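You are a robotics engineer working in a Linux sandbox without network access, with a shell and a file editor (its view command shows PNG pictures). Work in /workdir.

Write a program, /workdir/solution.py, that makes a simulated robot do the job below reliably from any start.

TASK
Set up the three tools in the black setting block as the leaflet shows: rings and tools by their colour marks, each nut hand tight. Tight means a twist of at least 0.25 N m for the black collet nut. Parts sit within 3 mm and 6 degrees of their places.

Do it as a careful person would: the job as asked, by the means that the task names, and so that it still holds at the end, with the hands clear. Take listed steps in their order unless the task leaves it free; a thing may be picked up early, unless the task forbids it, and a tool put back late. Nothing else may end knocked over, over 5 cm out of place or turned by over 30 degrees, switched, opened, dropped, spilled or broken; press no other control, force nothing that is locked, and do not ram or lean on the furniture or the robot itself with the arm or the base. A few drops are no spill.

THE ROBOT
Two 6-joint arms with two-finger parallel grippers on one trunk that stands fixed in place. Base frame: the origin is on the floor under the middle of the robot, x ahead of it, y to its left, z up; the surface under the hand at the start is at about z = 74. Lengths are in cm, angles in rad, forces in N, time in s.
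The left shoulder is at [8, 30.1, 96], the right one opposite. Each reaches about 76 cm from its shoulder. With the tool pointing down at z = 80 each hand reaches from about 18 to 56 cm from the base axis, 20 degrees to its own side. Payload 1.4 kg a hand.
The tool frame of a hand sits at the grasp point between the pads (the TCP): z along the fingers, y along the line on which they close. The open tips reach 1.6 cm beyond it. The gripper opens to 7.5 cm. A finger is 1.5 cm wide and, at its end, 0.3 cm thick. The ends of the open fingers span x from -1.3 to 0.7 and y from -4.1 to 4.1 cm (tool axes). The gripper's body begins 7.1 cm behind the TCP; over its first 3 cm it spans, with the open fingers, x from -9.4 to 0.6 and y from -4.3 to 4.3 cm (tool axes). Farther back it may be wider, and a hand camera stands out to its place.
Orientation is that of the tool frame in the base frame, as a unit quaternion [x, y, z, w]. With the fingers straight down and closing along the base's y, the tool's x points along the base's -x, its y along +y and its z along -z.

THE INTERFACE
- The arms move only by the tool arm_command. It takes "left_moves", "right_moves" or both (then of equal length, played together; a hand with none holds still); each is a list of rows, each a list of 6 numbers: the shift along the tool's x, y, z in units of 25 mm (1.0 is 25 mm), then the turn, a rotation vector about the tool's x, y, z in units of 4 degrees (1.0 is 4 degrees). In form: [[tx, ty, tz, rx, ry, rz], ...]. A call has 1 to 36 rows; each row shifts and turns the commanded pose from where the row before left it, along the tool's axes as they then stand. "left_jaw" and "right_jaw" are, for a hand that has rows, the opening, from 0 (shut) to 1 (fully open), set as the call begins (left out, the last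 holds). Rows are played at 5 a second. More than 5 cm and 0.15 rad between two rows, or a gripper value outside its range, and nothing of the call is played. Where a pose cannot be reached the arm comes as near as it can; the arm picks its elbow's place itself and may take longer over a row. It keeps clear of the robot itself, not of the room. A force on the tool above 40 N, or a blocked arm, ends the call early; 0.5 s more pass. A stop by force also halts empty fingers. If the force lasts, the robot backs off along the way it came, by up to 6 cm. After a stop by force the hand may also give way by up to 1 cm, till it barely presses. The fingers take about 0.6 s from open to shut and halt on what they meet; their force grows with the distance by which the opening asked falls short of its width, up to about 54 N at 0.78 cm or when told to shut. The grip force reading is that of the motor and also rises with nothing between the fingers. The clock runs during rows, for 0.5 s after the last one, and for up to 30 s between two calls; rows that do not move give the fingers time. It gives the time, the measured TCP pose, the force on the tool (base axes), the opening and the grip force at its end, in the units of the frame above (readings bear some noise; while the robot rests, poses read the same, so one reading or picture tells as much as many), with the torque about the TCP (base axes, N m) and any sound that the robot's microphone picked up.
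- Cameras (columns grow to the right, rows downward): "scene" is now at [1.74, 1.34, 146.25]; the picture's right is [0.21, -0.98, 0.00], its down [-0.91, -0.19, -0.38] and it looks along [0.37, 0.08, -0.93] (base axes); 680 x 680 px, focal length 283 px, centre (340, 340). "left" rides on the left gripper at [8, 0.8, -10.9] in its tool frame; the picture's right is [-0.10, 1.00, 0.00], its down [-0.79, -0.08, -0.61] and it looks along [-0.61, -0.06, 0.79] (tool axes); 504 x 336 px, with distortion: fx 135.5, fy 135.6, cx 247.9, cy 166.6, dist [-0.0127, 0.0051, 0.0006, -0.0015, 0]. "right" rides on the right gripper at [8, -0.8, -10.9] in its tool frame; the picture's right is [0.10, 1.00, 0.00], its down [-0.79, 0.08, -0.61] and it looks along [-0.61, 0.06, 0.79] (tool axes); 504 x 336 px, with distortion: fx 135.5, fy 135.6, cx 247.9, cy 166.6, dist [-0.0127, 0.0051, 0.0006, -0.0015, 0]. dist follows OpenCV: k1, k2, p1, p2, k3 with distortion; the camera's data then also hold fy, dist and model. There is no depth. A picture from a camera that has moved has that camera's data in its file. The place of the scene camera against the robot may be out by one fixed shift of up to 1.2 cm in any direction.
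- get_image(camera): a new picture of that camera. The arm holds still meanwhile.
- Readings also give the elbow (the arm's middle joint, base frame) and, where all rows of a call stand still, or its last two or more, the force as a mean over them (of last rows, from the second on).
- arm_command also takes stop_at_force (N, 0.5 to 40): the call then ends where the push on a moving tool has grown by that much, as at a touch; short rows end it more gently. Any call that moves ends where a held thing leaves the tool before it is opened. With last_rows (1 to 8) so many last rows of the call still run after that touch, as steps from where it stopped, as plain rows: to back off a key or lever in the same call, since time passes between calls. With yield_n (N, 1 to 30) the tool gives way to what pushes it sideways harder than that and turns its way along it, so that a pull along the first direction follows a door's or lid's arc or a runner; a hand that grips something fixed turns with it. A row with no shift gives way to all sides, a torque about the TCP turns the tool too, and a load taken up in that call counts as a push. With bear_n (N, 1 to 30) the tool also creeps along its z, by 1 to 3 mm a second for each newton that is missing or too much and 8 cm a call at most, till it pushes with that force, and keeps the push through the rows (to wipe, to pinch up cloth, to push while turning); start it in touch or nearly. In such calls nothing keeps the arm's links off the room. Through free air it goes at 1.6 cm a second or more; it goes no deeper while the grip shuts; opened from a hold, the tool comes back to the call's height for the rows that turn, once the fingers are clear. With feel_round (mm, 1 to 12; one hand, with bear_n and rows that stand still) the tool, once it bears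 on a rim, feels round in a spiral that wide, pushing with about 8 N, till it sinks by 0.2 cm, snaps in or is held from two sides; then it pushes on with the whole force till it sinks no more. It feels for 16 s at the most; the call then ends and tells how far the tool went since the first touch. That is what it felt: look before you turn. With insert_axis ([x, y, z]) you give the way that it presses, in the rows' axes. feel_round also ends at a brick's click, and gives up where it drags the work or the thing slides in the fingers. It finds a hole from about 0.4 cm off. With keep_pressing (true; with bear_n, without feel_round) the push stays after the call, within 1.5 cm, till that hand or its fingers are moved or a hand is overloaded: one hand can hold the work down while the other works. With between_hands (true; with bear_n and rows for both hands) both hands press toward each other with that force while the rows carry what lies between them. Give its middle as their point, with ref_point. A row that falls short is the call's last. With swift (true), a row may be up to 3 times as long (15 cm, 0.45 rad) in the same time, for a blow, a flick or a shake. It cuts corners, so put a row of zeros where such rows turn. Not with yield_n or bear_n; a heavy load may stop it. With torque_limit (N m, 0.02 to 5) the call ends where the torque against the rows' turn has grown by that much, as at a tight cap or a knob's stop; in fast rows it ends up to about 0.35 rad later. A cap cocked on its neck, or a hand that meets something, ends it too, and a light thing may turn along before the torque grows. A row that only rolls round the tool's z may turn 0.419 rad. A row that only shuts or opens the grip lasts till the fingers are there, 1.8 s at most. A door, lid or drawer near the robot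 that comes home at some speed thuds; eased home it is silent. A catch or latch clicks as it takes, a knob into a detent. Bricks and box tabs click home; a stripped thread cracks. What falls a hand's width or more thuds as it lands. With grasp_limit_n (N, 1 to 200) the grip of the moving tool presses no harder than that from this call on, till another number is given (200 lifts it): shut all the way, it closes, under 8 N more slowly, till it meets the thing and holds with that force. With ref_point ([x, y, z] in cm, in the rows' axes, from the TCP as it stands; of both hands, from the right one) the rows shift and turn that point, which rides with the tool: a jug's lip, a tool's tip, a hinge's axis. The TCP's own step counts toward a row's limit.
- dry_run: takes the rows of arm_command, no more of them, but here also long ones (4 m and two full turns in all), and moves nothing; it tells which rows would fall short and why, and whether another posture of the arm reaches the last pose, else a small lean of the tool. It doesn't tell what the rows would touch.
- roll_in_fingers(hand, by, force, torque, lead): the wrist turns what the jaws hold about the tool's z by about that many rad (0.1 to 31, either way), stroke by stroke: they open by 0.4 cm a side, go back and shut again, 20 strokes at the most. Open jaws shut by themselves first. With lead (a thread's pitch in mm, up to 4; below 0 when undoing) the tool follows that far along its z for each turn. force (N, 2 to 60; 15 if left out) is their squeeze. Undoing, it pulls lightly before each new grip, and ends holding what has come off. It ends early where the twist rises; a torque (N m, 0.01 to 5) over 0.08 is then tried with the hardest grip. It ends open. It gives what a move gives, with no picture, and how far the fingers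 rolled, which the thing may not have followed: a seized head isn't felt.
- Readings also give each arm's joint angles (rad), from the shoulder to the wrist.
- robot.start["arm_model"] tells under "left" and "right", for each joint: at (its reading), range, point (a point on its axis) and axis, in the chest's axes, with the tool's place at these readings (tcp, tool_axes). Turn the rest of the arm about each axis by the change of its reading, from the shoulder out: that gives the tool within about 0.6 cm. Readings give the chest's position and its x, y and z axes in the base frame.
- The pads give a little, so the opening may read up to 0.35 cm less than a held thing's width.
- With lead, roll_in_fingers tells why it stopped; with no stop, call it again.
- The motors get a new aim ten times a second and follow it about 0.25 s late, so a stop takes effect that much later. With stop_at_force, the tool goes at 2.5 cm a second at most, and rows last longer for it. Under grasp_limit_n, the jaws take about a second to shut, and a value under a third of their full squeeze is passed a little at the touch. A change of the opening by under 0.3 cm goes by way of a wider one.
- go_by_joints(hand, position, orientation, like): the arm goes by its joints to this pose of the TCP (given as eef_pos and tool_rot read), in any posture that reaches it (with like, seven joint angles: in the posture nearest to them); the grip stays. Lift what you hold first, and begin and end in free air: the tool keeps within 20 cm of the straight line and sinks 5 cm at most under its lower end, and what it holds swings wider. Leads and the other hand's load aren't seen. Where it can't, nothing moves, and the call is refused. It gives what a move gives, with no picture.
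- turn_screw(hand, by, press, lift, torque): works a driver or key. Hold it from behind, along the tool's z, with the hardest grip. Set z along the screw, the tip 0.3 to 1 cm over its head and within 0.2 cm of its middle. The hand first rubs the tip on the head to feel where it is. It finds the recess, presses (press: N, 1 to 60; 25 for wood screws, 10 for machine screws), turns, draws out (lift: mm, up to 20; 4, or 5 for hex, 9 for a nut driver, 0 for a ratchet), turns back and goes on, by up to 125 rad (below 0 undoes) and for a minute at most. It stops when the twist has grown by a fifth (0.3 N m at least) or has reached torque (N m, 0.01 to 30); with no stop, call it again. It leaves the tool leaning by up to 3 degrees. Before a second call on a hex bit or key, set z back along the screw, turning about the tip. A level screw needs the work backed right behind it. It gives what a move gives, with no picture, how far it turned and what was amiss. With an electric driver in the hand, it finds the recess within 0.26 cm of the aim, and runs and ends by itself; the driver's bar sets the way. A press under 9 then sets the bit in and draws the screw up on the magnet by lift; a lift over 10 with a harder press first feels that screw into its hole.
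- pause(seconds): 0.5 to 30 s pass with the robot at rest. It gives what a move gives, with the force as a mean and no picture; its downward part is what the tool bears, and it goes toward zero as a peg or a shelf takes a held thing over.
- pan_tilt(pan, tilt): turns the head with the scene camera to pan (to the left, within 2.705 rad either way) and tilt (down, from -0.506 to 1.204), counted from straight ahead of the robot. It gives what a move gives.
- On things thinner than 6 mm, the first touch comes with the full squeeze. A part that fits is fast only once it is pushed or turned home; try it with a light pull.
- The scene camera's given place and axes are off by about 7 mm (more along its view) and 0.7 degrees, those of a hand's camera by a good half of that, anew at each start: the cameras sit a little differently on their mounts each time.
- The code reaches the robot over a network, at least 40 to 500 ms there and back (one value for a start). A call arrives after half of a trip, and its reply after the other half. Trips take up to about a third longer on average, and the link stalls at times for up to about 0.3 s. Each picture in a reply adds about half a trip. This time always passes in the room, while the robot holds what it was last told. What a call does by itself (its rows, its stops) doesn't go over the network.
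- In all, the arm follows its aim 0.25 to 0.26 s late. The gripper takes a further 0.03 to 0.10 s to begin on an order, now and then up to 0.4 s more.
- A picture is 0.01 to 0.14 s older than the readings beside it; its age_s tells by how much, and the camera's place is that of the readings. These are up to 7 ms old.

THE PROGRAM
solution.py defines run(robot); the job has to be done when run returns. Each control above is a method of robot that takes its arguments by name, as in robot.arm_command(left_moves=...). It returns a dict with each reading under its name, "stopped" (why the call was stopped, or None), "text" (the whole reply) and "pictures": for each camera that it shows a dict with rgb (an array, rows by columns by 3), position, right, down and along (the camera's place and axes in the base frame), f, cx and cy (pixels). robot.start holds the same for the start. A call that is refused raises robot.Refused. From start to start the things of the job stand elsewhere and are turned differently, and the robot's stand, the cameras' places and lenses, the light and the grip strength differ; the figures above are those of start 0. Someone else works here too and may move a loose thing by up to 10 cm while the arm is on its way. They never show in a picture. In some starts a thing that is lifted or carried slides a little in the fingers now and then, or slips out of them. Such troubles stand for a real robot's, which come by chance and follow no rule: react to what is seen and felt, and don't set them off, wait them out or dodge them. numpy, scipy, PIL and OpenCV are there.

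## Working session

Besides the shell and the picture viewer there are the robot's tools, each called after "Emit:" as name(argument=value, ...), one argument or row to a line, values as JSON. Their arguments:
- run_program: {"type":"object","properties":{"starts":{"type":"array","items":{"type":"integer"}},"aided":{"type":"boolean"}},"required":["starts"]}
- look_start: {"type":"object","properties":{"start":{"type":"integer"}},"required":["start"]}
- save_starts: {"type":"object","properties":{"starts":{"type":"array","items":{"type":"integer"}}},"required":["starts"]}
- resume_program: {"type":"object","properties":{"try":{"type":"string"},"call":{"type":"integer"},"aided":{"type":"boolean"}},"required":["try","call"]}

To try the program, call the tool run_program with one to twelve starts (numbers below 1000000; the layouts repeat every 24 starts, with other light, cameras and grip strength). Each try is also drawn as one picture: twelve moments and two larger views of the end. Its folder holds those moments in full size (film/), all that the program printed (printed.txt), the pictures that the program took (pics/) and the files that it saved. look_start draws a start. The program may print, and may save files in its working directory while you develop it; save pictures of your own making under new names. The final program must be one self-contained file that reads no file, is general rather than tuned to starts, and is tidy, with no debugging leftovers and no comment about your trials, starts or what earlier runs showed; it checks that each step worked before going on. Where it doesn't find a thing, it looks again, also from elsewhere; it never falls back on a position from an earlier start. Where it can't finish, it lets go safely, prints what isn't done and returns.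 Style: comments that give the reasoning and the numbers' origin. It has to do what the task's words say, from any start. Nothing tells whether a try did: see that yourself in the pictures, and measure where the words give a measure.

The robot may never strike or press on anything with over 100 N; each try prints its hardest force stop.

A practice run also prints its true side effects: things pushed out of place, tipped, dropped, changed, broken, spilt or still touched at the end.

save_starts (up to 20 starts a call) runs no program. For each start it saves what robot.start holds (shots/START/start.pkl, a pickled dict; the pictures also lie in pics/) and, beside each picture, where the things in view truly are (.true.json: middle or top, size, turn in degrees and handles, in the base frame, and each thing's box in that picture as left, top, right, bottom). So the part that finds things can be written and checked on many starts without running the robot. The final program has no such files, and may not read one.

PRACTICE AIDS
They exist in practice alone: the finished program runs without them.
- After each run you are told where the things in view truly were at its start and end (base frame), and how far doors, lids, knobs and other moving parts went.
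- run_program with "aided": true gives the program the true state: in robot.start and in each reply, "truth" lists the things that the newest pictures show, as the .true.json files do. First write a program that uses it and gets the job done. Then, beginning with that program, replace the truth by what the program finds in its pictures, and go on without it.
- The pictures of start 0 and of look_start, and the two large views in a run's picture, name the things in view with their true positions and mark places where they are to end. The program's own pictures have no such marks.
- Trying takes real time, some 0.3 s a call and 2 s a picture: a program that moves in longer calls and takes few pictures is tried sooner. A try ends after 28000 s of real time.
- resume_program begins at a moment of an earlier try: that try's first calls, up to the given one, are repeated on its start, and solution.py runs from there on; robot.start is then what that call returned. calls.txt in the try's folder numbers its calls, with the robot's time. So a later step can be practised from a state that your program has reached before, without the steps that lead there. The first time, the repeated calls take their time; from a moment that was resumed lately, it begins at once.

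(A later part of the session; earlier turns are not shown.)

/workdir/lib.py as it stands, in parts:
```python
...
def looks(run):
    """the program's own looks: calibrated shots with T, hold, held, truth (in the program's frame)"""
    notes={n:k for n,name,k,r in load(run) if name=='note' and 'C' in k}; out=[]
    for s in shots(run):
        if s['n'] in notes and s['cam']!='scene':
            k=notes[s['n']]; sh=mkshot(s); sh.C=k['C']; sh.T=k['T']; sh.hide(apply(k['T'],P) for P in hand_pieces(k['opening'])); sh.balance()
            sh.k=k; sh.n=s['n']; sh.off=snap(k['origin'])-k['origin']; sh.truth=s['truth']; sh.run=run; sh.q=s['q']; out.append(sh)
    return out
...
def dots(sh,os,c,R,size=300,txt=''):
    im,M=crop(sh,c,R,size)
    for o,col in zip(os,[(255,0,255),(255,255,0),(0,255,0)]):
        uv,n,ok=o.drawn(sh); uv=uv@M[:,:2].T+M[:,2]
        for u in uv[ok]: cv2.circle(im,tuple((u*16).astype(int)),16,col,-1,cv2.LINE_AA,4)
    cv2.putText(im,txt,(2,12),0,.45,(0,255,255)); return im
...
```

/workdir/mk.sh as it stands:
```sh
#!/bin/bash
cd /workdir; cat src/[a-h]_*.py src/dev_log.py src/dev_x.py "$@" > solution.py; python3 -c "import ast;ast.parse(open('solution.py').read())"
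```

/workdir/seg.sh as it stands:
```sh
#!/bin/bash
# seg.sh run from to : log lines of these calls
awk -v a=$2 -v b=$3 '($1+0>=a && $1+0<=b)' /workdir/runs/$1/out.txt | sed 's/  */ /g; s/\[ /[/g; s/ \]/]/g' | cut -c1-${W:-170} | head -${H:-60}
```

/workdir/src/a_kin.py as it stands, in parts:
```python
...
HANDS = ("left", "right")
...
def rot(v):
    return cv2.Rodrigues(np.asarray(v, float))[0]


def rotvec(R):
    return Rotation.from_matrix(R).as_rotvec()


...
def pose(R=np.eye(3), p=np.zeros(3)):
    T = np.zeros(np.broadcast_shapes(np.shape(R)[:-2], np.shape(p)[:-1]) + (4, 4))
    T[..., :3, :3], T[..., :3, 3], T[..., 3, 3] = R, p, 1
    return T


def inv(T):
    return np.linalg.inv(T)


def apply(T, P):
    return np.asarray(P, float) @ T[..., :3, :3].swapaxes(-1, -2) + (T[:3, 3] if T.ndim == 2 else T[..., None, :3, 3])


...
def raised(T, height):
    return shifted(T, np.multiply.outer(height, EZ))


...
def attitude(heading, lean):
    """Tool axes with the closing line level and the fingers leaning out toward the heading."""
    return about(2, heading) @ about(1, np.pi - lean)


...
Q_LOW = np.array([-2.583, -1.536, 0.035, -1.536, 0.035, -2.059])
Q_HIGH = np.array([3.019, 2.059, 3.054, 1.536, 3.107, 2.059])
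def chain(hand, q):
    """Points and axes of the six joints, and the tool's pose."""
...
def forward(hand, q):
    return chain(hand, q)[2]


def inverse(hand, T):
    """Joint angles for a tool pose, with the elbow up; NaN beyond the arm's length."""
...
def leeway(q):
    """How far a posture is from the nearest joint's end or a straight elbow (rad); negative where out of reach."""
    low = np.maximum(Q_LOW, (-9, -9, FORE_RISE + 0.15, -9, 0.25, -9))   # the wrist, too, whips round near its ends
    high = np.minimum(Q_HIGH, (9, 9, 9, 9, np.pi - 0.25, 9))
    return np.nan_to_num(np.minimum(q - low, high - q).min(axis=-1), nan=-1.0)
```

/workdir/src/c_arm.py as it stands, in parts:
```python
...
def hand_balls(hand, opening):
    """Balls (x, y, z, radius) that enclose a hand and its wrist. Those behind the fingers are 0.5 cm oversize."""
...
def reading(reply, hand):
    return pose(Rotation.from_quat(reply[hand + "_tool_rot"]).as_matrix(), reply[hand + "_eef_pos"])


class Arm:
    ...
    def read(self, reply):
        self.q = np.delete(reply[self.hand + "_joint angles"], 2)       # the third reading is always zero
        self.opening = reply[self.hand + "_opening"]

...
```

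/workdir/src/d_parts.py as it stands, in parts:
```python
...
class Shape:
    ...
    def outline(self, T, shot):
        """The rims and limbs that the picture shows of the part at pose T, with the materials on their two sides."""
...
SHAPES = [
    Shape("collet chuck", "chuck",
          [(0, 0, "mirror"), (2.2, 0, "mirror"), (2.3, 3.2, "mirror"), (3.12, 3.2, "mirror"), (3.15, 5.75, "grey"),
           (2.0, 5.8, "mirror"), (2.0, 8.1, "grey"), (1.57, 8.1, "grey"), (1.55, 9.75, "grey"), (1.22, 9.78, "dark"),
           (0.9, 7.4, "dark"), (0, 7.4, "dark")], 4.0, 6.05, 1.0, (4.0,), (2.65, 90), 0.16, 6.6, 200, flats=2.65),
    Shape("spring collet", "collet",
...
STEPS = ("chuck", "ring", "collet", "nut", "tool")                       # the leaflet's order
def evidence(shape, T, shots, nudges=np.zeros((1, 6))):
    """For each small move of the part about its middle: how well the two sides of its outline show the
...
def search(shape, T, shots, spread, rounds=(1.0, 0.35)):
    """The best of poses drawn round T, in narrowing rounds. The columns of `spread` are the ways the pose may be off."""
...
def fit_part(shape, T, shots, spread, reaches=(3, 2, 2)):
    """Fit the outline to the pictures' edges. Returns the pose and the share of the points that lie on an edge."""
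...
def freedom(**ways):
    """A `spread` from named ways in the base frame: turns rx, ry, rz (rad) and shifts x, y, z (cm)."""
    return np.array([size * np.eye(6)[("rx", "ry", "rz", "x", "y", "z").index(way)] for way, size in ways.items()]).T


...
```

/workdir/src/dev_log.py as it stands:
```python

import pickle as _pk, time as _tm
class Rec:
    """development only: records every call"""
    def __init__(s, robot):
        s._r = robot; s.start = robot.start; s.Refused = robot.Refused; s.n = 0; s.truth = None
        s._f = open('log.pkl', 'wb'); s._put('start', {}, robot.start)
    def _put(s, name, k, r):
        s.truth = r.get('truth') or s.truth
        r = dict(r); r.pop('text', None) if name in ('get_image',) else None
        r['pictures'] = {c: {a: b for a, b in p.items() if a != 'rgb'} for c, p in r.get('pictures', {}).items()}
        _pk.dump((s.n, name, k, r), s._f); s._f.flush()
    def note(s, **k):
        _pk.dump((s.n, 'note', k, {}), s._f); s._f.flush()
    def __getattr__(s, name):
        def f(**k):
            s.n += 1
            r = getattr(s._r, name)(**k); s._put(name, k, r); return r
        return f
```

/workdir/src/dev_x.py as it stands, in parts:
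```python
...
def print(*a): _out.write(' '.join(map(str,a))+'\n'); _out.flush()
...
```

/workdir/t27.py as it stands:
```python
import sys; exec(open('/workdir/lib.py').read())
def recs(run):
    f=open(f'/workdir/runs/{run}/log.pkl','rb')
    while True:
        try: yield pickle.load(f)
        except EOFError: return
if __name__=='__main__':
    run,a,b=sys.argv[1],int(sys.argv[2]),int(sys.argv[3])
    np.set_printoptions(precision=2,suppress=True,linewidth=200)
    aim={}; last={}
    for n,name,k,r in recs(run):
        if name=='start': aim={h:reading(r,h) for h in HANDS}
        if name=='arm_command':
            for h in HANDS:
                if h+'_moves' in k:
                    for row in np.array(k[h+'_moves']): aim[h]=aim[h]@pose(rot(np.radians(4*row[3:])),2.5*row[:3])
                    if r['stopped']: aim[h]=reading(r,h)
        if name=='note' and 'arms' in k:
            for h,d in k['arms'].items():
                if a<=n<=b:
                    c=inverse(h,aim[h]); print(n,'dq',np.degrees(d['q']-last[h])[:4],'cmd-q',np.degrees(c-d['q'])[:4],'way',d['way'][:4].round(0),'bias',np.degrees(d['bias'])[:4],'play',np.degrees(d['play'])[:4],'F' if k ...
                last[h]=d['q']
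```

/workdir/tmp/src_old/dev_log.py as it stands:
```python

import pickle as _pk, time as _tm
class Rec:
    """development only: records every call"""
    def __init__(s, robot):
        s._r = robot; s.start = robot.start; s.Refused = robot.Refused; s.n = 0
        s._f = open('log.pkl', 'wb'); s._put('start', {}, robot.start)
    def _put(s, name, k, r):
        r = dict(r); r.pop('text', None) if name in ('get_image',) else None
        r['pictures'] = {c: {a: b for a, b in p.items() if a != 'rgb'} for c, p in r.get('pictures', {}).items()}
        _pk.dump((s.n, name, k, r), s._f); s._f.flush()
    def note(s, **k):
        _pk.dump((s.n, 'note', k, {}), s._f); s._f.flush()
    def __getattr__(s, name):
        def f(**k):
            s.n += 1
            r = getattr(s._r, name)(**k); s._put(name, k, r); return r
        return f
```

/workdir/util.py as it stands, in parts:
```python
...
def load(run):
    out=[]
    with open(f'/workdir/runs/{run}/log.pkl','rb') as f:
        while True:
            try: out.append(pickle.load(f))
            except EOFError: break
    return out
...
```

```bash
cd /workdir && cat > t29.py <<'E'
exec(open('/workdir/t27.py').read().split("if __name__")[0])
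np.set_printoptions(precision=0,suppress=True,linewidth=200)
for run in ('020_start56','020_start48'):
    cnt=0
    for n,name,k,r in recs(run):
        if name=='start': aim={h:reading(r,h) for h in HANDS}
        if name=='arm_command':
            path={}
            for h in HANDS:
                if h+'_moves' in k:
                    path[h]=[aim[h]]
                    for row in np.array(k[h+'_moves']): aim[h]=aim[h]@pose(rot(np.radians(4*row[3:])),2.5*row[:3]); path[h].append(aim[h])
                    if r['stopped']: aim[h]=reading(r,h)
            x=[x for x in r if 'out of reach' in x]
            if x and cnt<1:
                cnt+=1; print(run,n,x,r[x[0]],'|',r['stopped'])
                for h in path:
                    if h in x[0]:
                        for T in path[h][::3]+path[h][-1:]: print('  ',T[:3,3],np.degrees(inverse(h,T)))
                        print('  got',reading(r,h)[:3,3],np.degrees(np.delete(r[h+'_joint angles'],2)))
print(np.degrees(Q_LOW),np.degrees(Q_HIGH))
E
python3 t29.py; H=12 W=200 ./seg.sh 020_start56 186 210
```

```text
020_start56 197 ['left hand out of reach, approached as far as the arm can'] row 6 (row 6: the arm would meet the robot's body; short by 0.1 cm and 0.087 rad) | None
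   [29. 10. 80.] [ 42.  10. 142.   0.  91.   2.]
   [29.  9. 80.] [ 43.   8. 143.  -1.  92.   4.]
   [29.  9. 80.] [ 46.   7. 147.  -7. 102.  16.]
   [29.  9. 80.] [ 50.   6. 151. -13. 112.  30.]
   [29.  9. 81.] [ 52.   6. 153. -15. 116.  35.]
   [29.  9. 81.] [ 52.   6. 153. -15. 116.  35.]
  got [29. 10. 80.] [ 43.   8. 144.  -2.  95.   8.]
020_start48 470 ['right hand out of reach, approached as far as the arm can'] row 10 (row 10: the arm can't take that pose from this posture; short by 0.4 cm and 0.017 rad) | None
   [ 35. -54. 100.] [-36.  25.  69.  77.  97.  -6.]
   [ 39. -53. 100.] [-32.  29.  63.  76.  95.  -7.]
   [ 48. -53. 102.] [-28.  38.  45.  74.  91. -11.]
   [ 53. -52. 103.] [-24.  45.  33.  72.  88. -13.]
   [ 53. -52. 103.] [-24.  45.  32.  72.  88. -13.]
  got [ 54. -51. 100.] [-24.  56.  18.  81.  84. -12.]
[-148.  -88.    2.  -88.    2. -118.] [173. 118. 175.  88. 178. 118.]
 186 374.6 down cmd 1.60 foot [0.68 -0.34 3.64] F [0.9 -0.9 6.5] true-est [-0.06 -0.07 0.06] tilt 8/1
 187 376.0 down cmd 1.00 foot [0.62 -0.5 3.36] F [1.9 -1.2 7.5] true-est [-0.01 -0.01 0.14] tilt 13/2
 188 378.8 down cmd 3.96 foot [-0.29 0.29 3.92] F [2.3 -2.2 -1.4] true-est [-0.01 -0.09 0.08] tilt 15/0
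 189 380.7 down cmd 1.60 foot [0.06 0.04 2.52] F [0.6 -1.8 0.3] true-est [-0.05 -0.05 0.08] tilt 13/1
 190 381.9 down cmd 1.00 foot [0.14 -0. 1.98] F [3.7 -2.9 1.2] true-est [-0.02 -0.11 0.12] tilt 13/2
 191 383.4 down cmd -0.10 foot [0.06 -0.03 1.32] F [-0.5 0.3 2.4] true-est [-0.05 -0.08 0.18] tilt 13/1
 192 384.8 down cmd -0.70 foot [0.02 -0.04 1.13] F [-1.4 1.1 5.5] true-est [-0. -0.07 0.27] tilt 13/1
 193 386.9 down cmd 5.50 foot [-0.1 0.08 5.23] F [1.6 -0.6 -1.4] true-est [-0.09 -0.08 0.07] tilt 13/1
 193 386.9 WITHDRAW head pan, tilt: [0.0, 0.998] [('red marker ring', [49.3, -1.1, 86.8], 13)]
 196 393.4 inhand score 1.65 d [-0.19 0.16 -0.01] swing 15.8 true-est [0.05 -0.14 0.08] tilt 14/15
 197 395.6 WITHDRAW head pan, tilt: [0.0, 0.998] [('red marker ring', [29.6, 10.4, 78.4], 12)]
 200 401.4 inhand score 1.47 d [-0. 0. -0.02] swing 0.3 true-est [-0.01 -0.06 0.19] tilt 1/0
```

```bash
cd /workdir && cat > t30.py <<'E'
exec(open('/workdir/t27.py').read().split("if __name__")[0])
np.set_printoptions(precision=2,suppress=True,linewidth=200)
run=sys.argv[1]; prev=None; cnt=0
for n,name,k,r in recs(run):
    if name=='start': aim={h:reading(r,h) for h in HANDS}
    if name=='arm_command':
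        for h in HANDS:
            if h+'_moves' in k:
                for row in np.array(k[h+'_moves']): aim[h]=aim[h]@pose(rot(np.radians(4*row[3:])),2.5*row[:3])
                if r['stopped']: aim[h]=reading(r,h)
        if r['stopped'] or (prev and prev['stopped']):
            cnt+=1
            if cnt<16: print(n,list(x for x in k if 'moves' in x),(r['stopped'] or '')[:60][-28:],'R lag',aim['right'][:3,3]-reading(r,'right')[:3,3],'R moved',reading(r,'right')[:3,3]-reading(prev,'right')[:3,3])
        prev=r
E
python3 t30.py 020_start48
```

```text
246 ['left_moves'] he held thing left the tool; R lag [-0.    0.09  0.26] R moved [ 0.01  0.01 -0.01]
247 ['left_moves']  R lag [-0.    0.09  0.25] R moved [0.   0.   0.01]
273 ['left_moves'] he held thing left the tool; R lag [-0.24  0.04  0.67] R moved [ 0.04  0.03 -0.04]
274 ['left_moves']  R lag [-0.24  0.04  0.66] R moved [0.   0.   0.01]
299 ['left_moves'] he held thing left the tool; R lag [-0.42 -0.03  1.12] R moved [ 0.02  0.03 -0.04]
300 ['left_moves']  R lag [-0.43 -0.04  1.11] R moved [0.01 0.01 0.01]
325 ['left_moves'] he held thing left the tool; R lag [-0.55 -0.    1.64] R moved [ 0.02  0.03 -0.03]
326 ['left_moves']  R lag [-0.55  0.01  1.64] R moved [ 0.   -0.01  0.  ]
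351 ['left_moves'] he held thing left the tool; R lag [-0.86 -0.05  2.07] R moved [ 0.03  0.02 -0.02]
352 ['left_moves']  R lag [-0.86 -0.05  2.07] R moved [0. 0. 0.]
377 ['left_moves'] he held thing left the tool; R lag [-1.11  0.01  2.54] R moved [ 0.02  0.02 -0.03]
378 ['left_moves']  R lag [-1.11  0.01  2.54] R moved [0. 0. 0.]
403 ['left_moves'] he held thing left the tool; R lag [-1.26 -0.32  2.72] R moved [ 0.03  0.07 -0.03]
404 ['left_moves']  R lag [-1.26 -0.31  2.71] R moved [ 0.   -0.01  0.01]
430 ['left_moves'] he held thing left the tool; R lag [-1.58 -0.45  3.09] R moved [ 0.03  0.04 -0.03]
```

```bash
cd /workdir && ls runs | tr '\n' ' '; cat > t31.py <<'E'
exec(open('/workdir/t27.py').read().split("if __name__")[0])
np.set_printoptions(precision=1,suppress=True,linewidth=200)
for run in sorted(os.path.basename(p) for p in glob.glob('/workdir/runs/01[3-9]*') if os.path.exists(p+'/log.pkl')):
    hist=[]
    for n,name,k,r in recs(run):
        if name=='arm_command':
            h=[h for h in HANDS if h+'_moves' in k][0]
            hist.append('  %d t %.1f rows %d %s z %.1f op %.2f grip %.0f %s'%(n,r['time'],len(k[h+'_moves']),{a:b for a,b in k.items() if 'moves' not in a},r[h+'_eef_pos'][2],r[h+'_opening'],r[h+'_grip_force'],(r['stopped'] or '')[:70]))
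            if r['stopped'] and 'left the tool' in r['stopped'] and run[:3]<'015': print(run); print('\n'.join(hist[-3:]))
E
python3 t31.py
```

```text
003_start1 004_start0 005_start0 005_start11 005_start7 006_start0 007_start0 008_start24 008_start25 008_start26 008_start27 008_start28 008_start29 008_start30 008_start31 008_start32 008_start33 008_start34 008_start35 009_start24 010_start24 011_start24 012_start24 012_start29 013_start32 014_start32 015_start32 015_start56 016_start32 017_start32 018_start25 018_start31 018_start32 018_start35 019_start48 019_start49 019_start50 019_start51 019_start52 019_start53 019_start55 019_start56 020_start48 020_start49 020_start50 020_start51 020_start52 020_start53 020_start55 020_start56 021_start55 014_start32
  20 t 29.9 rows 6 {'grasp_limit_n': 200, 'right_jaw': 0.0} z 82.1 op 3.94 grip 59 
  22 t 31.4 rows 4 {} z 82.2 op 3.94 grip 58 
  23 t 33.5 rows 6 {} z 88.3 op 0.00 grip 41 stopped in row 6 (right hand): the held thing left the tool; the comma
014_start32
  48 t 67.7 rows 4 {} z 77.9 op 2.42 grip 16 
  49 t 69.7 rows 7 {} z 82.1 op 2.42 grip 16 
  50 t 72.2 rows 7 {} z 94.8 op 0.00 grip 0 stopped in row 7 (right hand): the held thing left the tool; the comma
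```

```bash
cd /workdir && sed -n 60,70p lib.py; cat > t32.py <<'E'
exec(open('/workdir/t27.py').read().split("if __name__")[0])
import re
np.set_printoptions(precision=2,suppress=True,linewidth=200)
out=[]
for run in ('020_start48','020_start50','020_start51','020_start52','020_start53','020_start55','020_start56','018_start35'):
    puts={int(l.split()[0]) for l in open(f'/workdir/runs/{run}/out.txt') if ' PUT ' in l}
    notes={n:k for n,name,k,r in recs(run) if name=='note' and 'C' in k}
    prev=None
    for sh in looks(run):
        k=notes[sh.n]
        if sh.n in puts and prev is not None and prev.held:
            sh.softened={}; sh.materials=None
            parts=[(nm,T,pl) for nm,T,pl in k['parts'] if nm==prev.held and pl]
            if parts:
                nm,T,pl=min(parts,key=lambda p:np.linalg.norm(p[1][:2,3]-k['T'][:2,3]))
                if np.linalg.norm(T[:2,3]-k['T'][:2,3])<3: out.append((run,sh.n,nm,T,pl,sh))
        prev=sh
pickle.dump(out,open('/workdir/tmp/after.pkl','wb')); print(len(out))
E
python3 t32.py; ls -la tmp/after.pkl
```

```text
            k=notes[s['n']]; sh=mkshot(s); sh.C=k['C']; sh.T=k['T']; sh.hide(apply(k['T'],P) for P in hand_pieces(k['opening'])); sh.balance()
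            sh.k=k; sh.n=s['n']; sh.off=snap(k['origin'])-k['origin']; sh.truth=s['truth']; sh.run=run; sh.q=s['q']; out.append(sh)
    return out
def true_pose(sh,shape,T):
    c=apply(T,shape.height/2*EZ); t=min((t for t in sh.truth if shape_of(t) is shape),key=lambda t:np.linalg.norm(t['centre']-sh.off-c))
    return pose(rz(np.radians(t['yaw'])),t['centre']-sh.off-shape.height/2*EZ),t
def dots(sh,os,c,R,size=300,txt=''):
    im,M=crop(sh,c,R,size)
    for o,col in zip(os,[(255,0,255),(255,255,0),(0,255,0)]):
        uv,n,ok=o.drawn(sh); uv=uv@M[:,:2].T+M[:,2]
        for u in uv[ok]: cv2.circle(im,tuple((u*16).astype(int)),16,col,-1,cv2.LINE_AA,4)Traceback (most recent call last):
  File "/workdir/t32.py", line 11, in <module>
    if sh.n in puts and prev is not None and prev.held:
                                             ^^^^^^^^^
AttributeError: 'Shot' object has no attribute 'held'
ls: cannot access 'tmp/after.pkl': No such file or directory
```

```bash
cd /workdir && sed -i "s/prev.held/prev.k['held']/g; s/sh.softened={}; sh.materials=None/sh.softened={}; sh.materials=None; sh.image=sh.image.astype('f2')/" t32.py && python3 t32.py && cat > t33.py <<'E'
exec(open('/workdir/t27.py').read().split("if __name__")[0])
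np.set_printoptions(precision=2,suppress=True,linewidth=200)
D=pickle.load(open('/workdir/tmp/after.pkl','rb')); S={s.name:s for s in SHAPES}
for d in D: d[5].image=d[5].image.astype('f4')
ims=[]; seen={}
for run,n,nm,T,pl,sh in D:
    s=S[nm]; seen[s.step]=seen.get(s.step,0)+1
    if seen[s.step] in (2,7,11) : ims.append(dots(sh,[s.outline(T,sh)[0]],np.r_[T[:2,3],74+max(s.seat+s.height/2,7)],7,300,'%s %d'%(run[-2:],n)))
ims+= [ims[0]*0]*(-len(ims)%5)
cv2.imwrite('/workdir/tmp/a.png',np.vstack([np.hstack(ims[i:i+5]) for i in range(0,len(ims),5)])); print(seen)
E
python3 t33.py
```

```text
80
{'chuck': 21, 'ring': 19, 'collet': 15, 'nut': 13, 'tool': 12}
```

View /workdir/tmp/a.png

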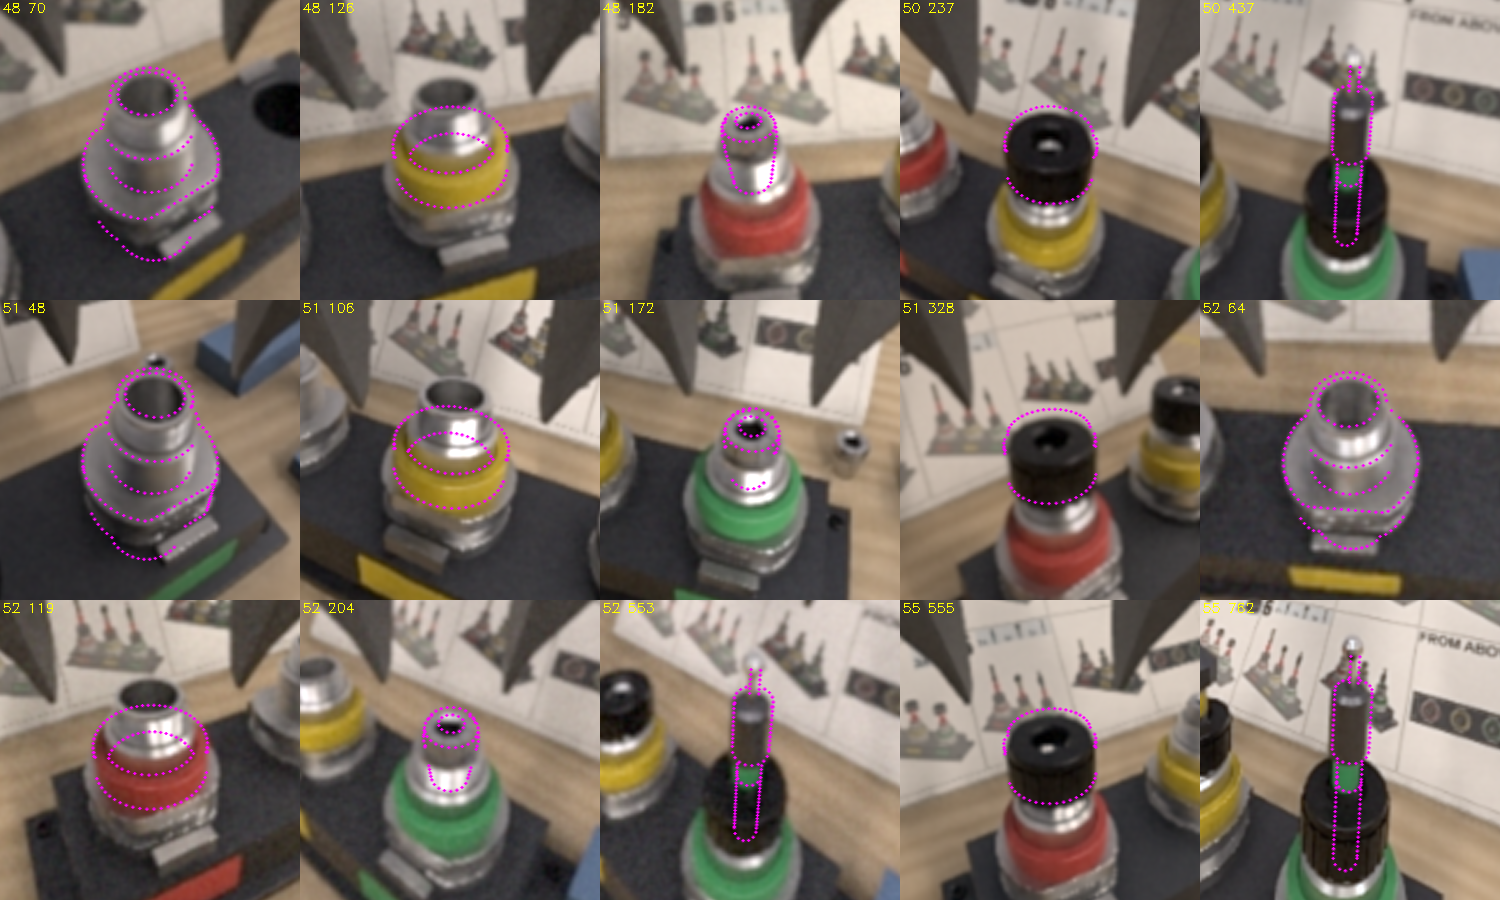

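```bash
cd /workdir && cat > t34.py <<'E'
exec(open('/workdir/t27.py').read().split("if __name__")[0])
np.set_printoptions(precision=2,suppress=True,linewidth=220)
D=pickle.load(open('/workdir/tmp/after.pkl','rb')); S={s.name:s for s in SHAPES}
for d in D: d[5].image=d[5].image.astype('f4')
def standing(shape,T,shot):
    U,score=search(shape,raised(T,1.0),[shot],freedom(x=.06,y=.06,z=1.2),(1,.3))
    U=fit_part(shape,U,[shot],freedom(x=.05,y=.05,z=.3))[0]
    return U[2,3]-T[2,3],max(score,evidence(shape,U,[shot])[0][0])
R={}
for run,n,nm,T,pl,sh in D:
    s=S[nm]; dz,sc=standing(s,T,sh); neg=[d for d in D if d[0]==run and d[4]==pl and STEPS.index(S[d[2]].step)==STEPS.index(s.step)-1]
    ng=standing(s,T,neg[-1][5]) if neg else (np.nan,np.nan)
    R.setdefault(s.step if s.step!='tool' else nm,[]).append((dz,sc,*ng))
for k,v in R.items():
    v=np.array(v); print(k); print(' dz ',v[:,0]); print(' sc ',v[:,1]); print(' ndz',v[:,2]); print(' nsc',v[:,3])
E
python3 t34.py | sed 's/  */ /g'
```

```text
chuck
 dz [-0.05 -0.02 -0.08 0.08 -0.09 -0.06 -0.13 -0.2 -0.11 -0.07 -0.03 0.1 -0.04 0. 0.02 -0.08 -0.09 -0.07 -0.04 -0.14 -0.08]
 sc [0.45 0.49 0.52 0.42 0.57 0.45 0.62 0.4 0.56 0.52 0.46 0.36 0.32 0.3 0.48 0.56 0.48 0.48 0.41 0.29 0.22]
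 ndz [nan nan nan nan nan nan nan nan nan nan nan nan nan nan nan nan nan nan nan nan nan]
 nsc [nan nan nan nan nan nan nan nan nan nan nan nan nan nan nan nan nan nan nan nan nan]
ring
 dz [-0.2 -0.16 -0.35 -0.24 -0.22 -0.14 -0.27 -0.19 0.26 -0.12 -0.15 -0.23 -0.17 -0.15 -0.19 -0.12 -0.13 -0.15 -0.16]
 sc [0.35 0.36 0.29 0.35 0.32 0.33 0.35 0.3 0.33 0.3 0.33 0.3 0.31 0.3 0.33 0.3 0.39 0.34 0.3 ]
 ndz [ 0.89 0.95 0.91 1.15 0.89 3.2 1.06 0.82 0.92 1.03 0.98 0.91 0.92 0.89 0.92 0.89 -0.87 0.88 0.97]
 nsc [0. 0. 0. 0. 0. 0.02 0. 0. 0. 0. 0. 0. 0. 0. 0. 0. 0. 0. 0. ]
collet
 dz [-0.22 -0.22 -0.26 -0.09 -0.14 -0.14 -0.22 -0.08 -0.23 -0.44 -0.13 -0.27 -0.24 -0.11 -0.16]
 sc [0.38 0.29 0.36 0.56 0.57 0.43 0.67 0.5 0.37 0.72 0.6 0.43 0.47 0.4 0.36]
 ndz [ 0.71 0.47 2.12 2. 0.11 -0.12 -0.33 1.78 0.48 0.37 0.04 -0.52 0.39 -0.09 -0.49]
 nsc [0.12 0.15 0.14 0.1 0.18 0.15 0.12 0.11 0.12 0.2 0.01 0.09 0.18 0.13 0.09]
nut
 dz [-0.55 -0.44 -0.46 -0.41 -0.45 -0.47 -0.46 -0.51 -0.31 -0.38 -0.44 -0.37 -0.4 ]
 sc [0.83 0.78 0.76 0.89 0.75 0.86 0.77 0.68 0.71 0.78 0.9 0.91 0.68]
 ndz [0.43 2.32 2.94 0.28 2.4 0.46 0.47 2.55 2.03 2.27 0.54 0.52 1.96]
 nsc [0.06 0.09 0.07 0.08 0.16 0.08 0.07 0.1 0.09 0.14 0.08 0.11 0.12]
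countersink
 dz [-0.16 -0.08 -0.2 -0.15]
 sc [0.38 0.37 0.31 0.59]
 ndz [-1.13 -1.2 -0.59 0.96]
 nsc [0.06 0.05 0.04 0. ]
edge finder
 dz [-0.36 -0.14 -0.31 -0.04]
 sc [0.49 0.48 0.42 0.5 ]
 ndz [-0.15 -0.59 -0.46 -0.39]
 nsc [0.09 0.06 0.03 0.04]
twist drill
 dz [-0.39 -0.25 -0.32 -0.23]
 sc [0.5 0.53 0.47 0.55]
 ndz [0.85 0.99 1.12 1.03]
 nsc [0. 0. 0. 0.]
```

```bash
cd /workdir && cat > src/exp11.py <<'E'

def run(robot):
    rng=np.random.default_rng(5); out=[]; A=reading(robot.start,'left'); n=0
    while len(out)<500:
        T=pose(attitude(np.radians(rng.uniform(-130,130)),np.radians(rng.uniform(-50,100))),(rng.uniform(25,52),rng.uniform(-25,45),rng.choice([77.,82,90,100])))
        q=inverse('left',T)
        if leeway(q)<.06 or apply(T,hand_balls('left',5)[:,:3])[:,2].min()<74: continue
        q0=inverse('left',A); P=np.array([A]+[forward('left',q0+(q-q0)*s) for s in np.linspace(0,1,13)[1:]]); s=inv(P[:-1])@P[1:]
        try: r=robot.dry_run(left_moves=np.c_[s[:,:3,3]/2.5,np.degrees(rotvec(s[:,:3,:3]))/4].tolist()); t=r['text']
        except robot.Refused as e: t='REF '+str(e)
        out.append((q,t))
    _pk.dump(out,open('probe.pkl','wb'))
E
./mk.sh src/exp11.py
```

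```text
(no output)
```

Emit:
run_program(
  starts=[0],
)

```text
start 0: the program ran to its end; ended at 27 s after 500 calls; force stops 0; side effects: none; picture: runs/022_start0/film.png
truly, at the start (base frame, cm): bare collet chuck middle [42.0, 32.3, 78.9], turned -50.0 degrees; red marker ring middle [31.3, 35.5, 74.7], turned -123.0 degrees; spring collet middle [36.8, -23.3, 75.7], turned 47.0 degrees; twist drill middle [55.4, -18.7, 80.2], turned 14.0 degrees; bare collet chuck middle [51.8, 51.2, 78.9], turned 7.0 degrees; yellow marker ring middle [31.7, 27.6, 74.7], turned 179.0 degrees; spring collet middle [38.1, 13.9, 75.7], turned -164.0 degrees; countersink middle [35.5, 21.4, 78.3], turned 43.0 degrees; bare collet chuck middle [40.9, 57.2, 78.9], turned -52.0 degrees; green marker ring middle [50.8, 38.6, 74.7], turned 73.0 degrees; spring collet middle [67.2, -23.4, 75.7], turned -154.0 degrees; edge finder middle [54.1, -13.4, 80.1], turned 14.0 degrees; black collet nut middle [33.1, 5.4, 75.2], turned -90.0 degrees; black collet nut middle [28.8, -1.7, 75.2], turned -47.0 degrees; black collet nut middle [37.1, -8.1, 75.2], turned 96.0 degrees; brass bush middle [33.9, -39.1, 75.0], turned -90.0 degrees
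truly, at the end (base frame, cm): bare collet chuck middle [42.0, 32.3, 78.9], turned -50.0 degrees; red marker ring middle [31.3, 35.5, 74.7], turned -123.0 degrees; spring collet middle [36.8, -23.3, 75.7], turned 47.0 degrees; twist drill middle [55.4, -18.7, 80.2], turned 14.0 degrees; bare collet chuck middle [51.8, 51.2, 78.9], turned 7.0 degrees; yellow marker ring middle [31.7, 27.6, 74.7], turned 179.0 degrees; spring collet middle [38.1, 13.9, 75.7], turned -164.0 degrees; countersink middle [35.5, 21.4, 78.3], turned 43.0 degrees; bare collet chuck middle [40.9, 57.2, 78.9], turned -52.0 degrees; green marker ring middle [50.8, 38.6, 74.7], turned 73.0 degrees; spring collet middle [67.2, -23.4, 75.7], turned -154.0 degrees; edge finder middle [54.1, -13.4, 80.1], turned 14.0 degrees; black collet nut middle [33.1, 5.4, 75.2], turned -90.0 degrees; black collet nut middle [28.8, -1.7, 75.2], turned -47.0 degrees; black collet nut middle [37.1, -8.1, 75.2], turned 96.0 degrees; brass bush middle [33.9, -39.1, 75.0], turned -90.0 degrees
```

```bash
cd /workdir && cat > t35.py <<'E'
exec(open('/workdir/t27.py').read().split("if __name__")[0])
import re,collections
np.set_printoptions(precision=0,suppress=True,linewidth=220)
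D=pickle.load(open('/workdir/runs/022_start0/probe.pkl','rb'))
print(collections.Counter(re.sub(r'[\d.]+','N',t)[:150] for q,t in D).most_common(5))
bad=np.array(['body' in t or 'itself' in t for q,t in D]); Q=np.array([q for q,t in D]); J,_,T=chain('left',Q)
print(bad.sum())
balls=hand_balls('left',7.5); P=apply(T,balls[:,:3])
for i in np.nonzero(bad)[0][:14]: k=np.argmin(np.hypot(P[i,:,0],P[i,:,1])-balls[:,3]); print(T[i,:3,3],np.degrees(Q[i]),'wrist',J[4,i],'elbow',J[2,i],'near',P[i,k],re.findall(r'rows? [\d, -]+',D[i][1])[:1])
E
python3 t35.py | cut -c1-900
```

```text
[('every row is in reach', 489), ("left hand would fall short: row N (row N: the arm would meet the robot's body; short by N cm and N rad; no clear posture reaches the last pose from he", 8), ("left hand would fall short: row N, N (row N: the arm would meet the robot's body; short by N cm and N rad; no clear posture reaches the last pose from", 2), ("left hand would fall short: row N, N, N (row N: the arm would meet the robot's body; short by N cm and N rad; no clear posture reaches the last pose f", 1)]
11
[25. 31. 82.] [ 40.   6. 156.  25. 123. -77.] wrist [19. 19. 93.] elbow [ 10.  27. 122.] near [18. 18. 96.] ['row 12 ']
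[25.  5. 77.] [ 55.  24. 128.  20. 109.  66.] wrist [24.  5. 94.] elbow [ 13.  20. 120.] near [13.  3. 85.] ['row 11, 12 ']
[25. 11. 77.] [ 45.  15. 143.   5.  97.  20.] wrist [24. 12. 94.] elbow [ 12.  24. 122.] near [14. 17. 86.] ['row 12 ']
[ 27.  36. 100.] [-12. -75. 159.  25.  95.   1.] wrist [ 13.  31. 109.] elbow [-17.  25. 103.] near [ 10.  31. 110.] ['row 10, 11, 12 ']
[29. 14. 77.] [ 50.  21. 167. -53. 123.  28.] wrist [18. 15. 90.] elbow [ 13.  21. 121.] near [16. 16. 92.] ['row 11, 12 ']
[27. 37. 82.] [-30. -19. 165.   1.  69. -28.] wrist [20. 38. 98.] elbow [  0.  27. 121.] near [ 18.  38. 100.] ['row 12 ']
[27. 37. 82.] [-12. -23. 169.  -3. 101.  14.] wrist [21. 33. 98.] elbow [ -2.  28. 120.] near [14. 30. 86.] ['row 12 ']
[ 31. -12.  82.] [ 73.  41. 102.   5. 144.  52.] wrist [ 19. -11.  94.] elbow [ 12.  12. 116.] near [ 16. -11.  96.] ['row 12 ']
[26.  7. 82.] [ 67.  34. 107.  52. 110. -55.] wrist [20. -2. 95.] elbow [ 13.  15. 118.] near [19. -3. 98.] ['row 12 ']
[ 32. -13.  82.] [ 76.  51. 115. -60. 155.  14.] wrist [ 16. -10.  88.] elbow [ 11.   8. 113.] near [ 13. -10.  89.] ['row 12 ']
[27. -3. 82.] [ 72.  32. 153. -73. 129.  14.] wrist [14.  4. 91.] elbow [ 11.  15. 119.] near [12.  6. 92.] ['row 12 ']
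```

```bash
cd /workdir && cat >> t35.py <<'E'
print('---')
P=apply(T,balls[:,:3]); front=np.where(abs(P[...,1])<25,P[...,0]-balls[:,3],99).min(axis=1)
rad=np.hypot(T[:,0,3],T[:,1,3]); 
print(np.c_[front,np.degrees(Q[:,[0,2]]),J[4][:,0],rad][bad])
for name,rule in (('front<15',front<15),('front<14',front<14),('elbow>140',Q[:,2]>2.45),('elbow>150',Q[:,2]>2.6),('J1>60',Q[:,0]>1.05),('all',(front<14.5)|(Q[:,2]>2.6)),('joint',(Q[:,2]+1.15*np.maximum(Q[:,0],0)>3.1)|(Q[:,2]>2.65)),('joint2',(Q[:,2]+1.15*np.maximum(Q[:,0],0)>3.0)|(Q[:,2]>2.6))): print(name,rule[bad].sum(),rule[~bad].sum())
E
python3 t35.py | sed -n '/---/,$p'
```

```text
---
[[ 13.  40. 156.  19.  40.]
 [ 10.  55. 128.  24.  26.]
 [ 12.  45. 143.  24.  28.]
 [ 99. -12. 159.  13.  45.]
 [ 10.  50. 167.  18.  32.]
 [ 99. -30. 165.  20.  46.]
 [ 99. -12. 169.  21.  45.]
 [ 10.  73. 102.  19.  33.]
 [ 14.  67. 107.  20.  27.]
 [  7.  76. 115.  16.  34.]
 [  6.  72. 153.  14.  27.]]
front<15 8 29
front<14 8 17
elbow>140 7 50
elbow>150 6 26
J1>60 4 30
all 11 48
joint 11 62
joint2 11 78
```

```bash
cd /workdir
for r in 020_start50 020_start51 020_start52 020_start55 018_start35; do echo $r; grep -a "turn Mz\|TIGHT a" runs/$r/out.txt | awk '{if($3=="turn") printf "%s ",$5; else printf "[%s]\n",$5}' | cut -c1-200; done
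```

```text
020_start50
0.07 0.00 0.06 0.09 0.07 0.10 0.08 0.06 0.28 0.29 0.37 -0.13 0.00 0.07 0.36 0.65 -0.07 [1895]
0.07 0.04 0.07 0.06 0.05 0.03 0.04 0.04 0.42 -0.08 -0.04 0.05 0.32 0.72 -0.08 [1466]
0.05 0.07 0.05 0.06 0.07 0.06 0.10 0.08 0.05 0.07 0.13 0.39 -0.06 -0.05 0.05 0.34 0.56 -0.14 [1621]
0.01 0.05 0.37 0.50 0.60 -0.13 [1474]
0.07 0.17 0.33 0.54 0.69 -0.10 [1903]
0.02 0.09 0.57 -0.06 [1625]
020_start51
0.09 0.05 0.03 0.05 0.04 0.03 0.05 0.03 0.05 0.40 -0.07 -0.08 0.09 0.45 0.70 -0.10 [1536]
0.01 0.05 0.04 0.07 0.10 0.07 0.00 0.02 0.02 -0.02 0.39 -0.10 -0.03 0.12 0.48 0.67 -0.11 [1487]
0.01 0.04 0.02 0.05 0.07 0.04 0.02 0.02 0.03 0.00 0.41 -0.03 -0.07 0.15 0.49 0.64 -0.10 [1491]
-0.04 0.12 0.61 -0.05 [1494]
0.07 0.16 0.54 0.79 -0.09 [1492]
0.03 0.09 0.62 -0.09 [1540]
020_start52
-0.05 -0.04 0.03 0.05 0.06 0.06 0.04 0.09 0.07 0.09 0.13 0.04 0.09 0.11 0.06 0.05 0.07 0.07 0.05 0.09 0.08 0.07 0.09 0.13 0.43 -0.15 -0.06 0.10 0.48 0.65 -0.07 [1481]
0.08 0.06 0.08 0.06 0.08 0.08 0.09 0.09 0.38 -0.10 -0.01 0.07 0.37 0.71 -0.13 [1543]
0.01 0.08 0.07 0.06 0.06 0.10 0.00 0.02 0.04 0.08 0.20 0.29 0.39 -0.14 -0.01 0.14 0.23 0.45 0.59 -0.12 [1770]
0.04 0.17 0.53 0.69 -0.12 [1487]
0.02 0.14 0.40 0.49 0.62 -0.06 [1552]
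0.07 0.18 0.55 0.69 -0.12 [1775]
020_start55
0.07 0.08 0.05 0.09 0.08 0.07 0.10 0.01 0.05 0.02 0.28 0.27 0.54 -0.15 -0.06 0.12 0.38 0.53 0.68 -0.11 [1767]
0.03 0.08 0.08 0.07 0.04 0.07 0.07 0.03 0.05 0.02 0.06 0.20 0.31 -0.10 -0.07 0.15 0.51 0.87 -0.13 [1638]
0.12 0.06 0.10 0.07 0.08 0.09 0.06 0.08 0.09 0.09 0.09 0.03 0.38 -0.13 -0.08 0.25 0.27 0.38 0.48 0.50 0.66 -0.13 [1522]
0.07 0.15 0.51 0.65 -0.09 [1528]
0.05 0.22 0.42 0.66 -0.03 [1773]
0.00 0.16 0.39 0.66 -0.13 [1644]
018_start35
0.01 0.05 0.06 0.05 0.09 0.09 0.01 0.11 0.62 -0.10 0.00 0.13 0.35 0.77 -0.12 [1538]
0.02 0.04 0.10 0.09 0.04 0.08 0.08 0.09 0.42 -0.09 -0.03 0.13 0.27 0.62 -0.12 [1540]
0.13 0.08 0.04 0.03 0.07 0.05 0.08 0.09 0.67 -0.06 -0.01 0.15 0.42 0.85 -0.08 [1542]
0.03 0.11 0.51 0.74 -0.12 [1547]
-0.01 0.13 0.50 0.67 -0.09 [1545]
0.00 0.12 0.51 0.78 -0.09 [1543]
```

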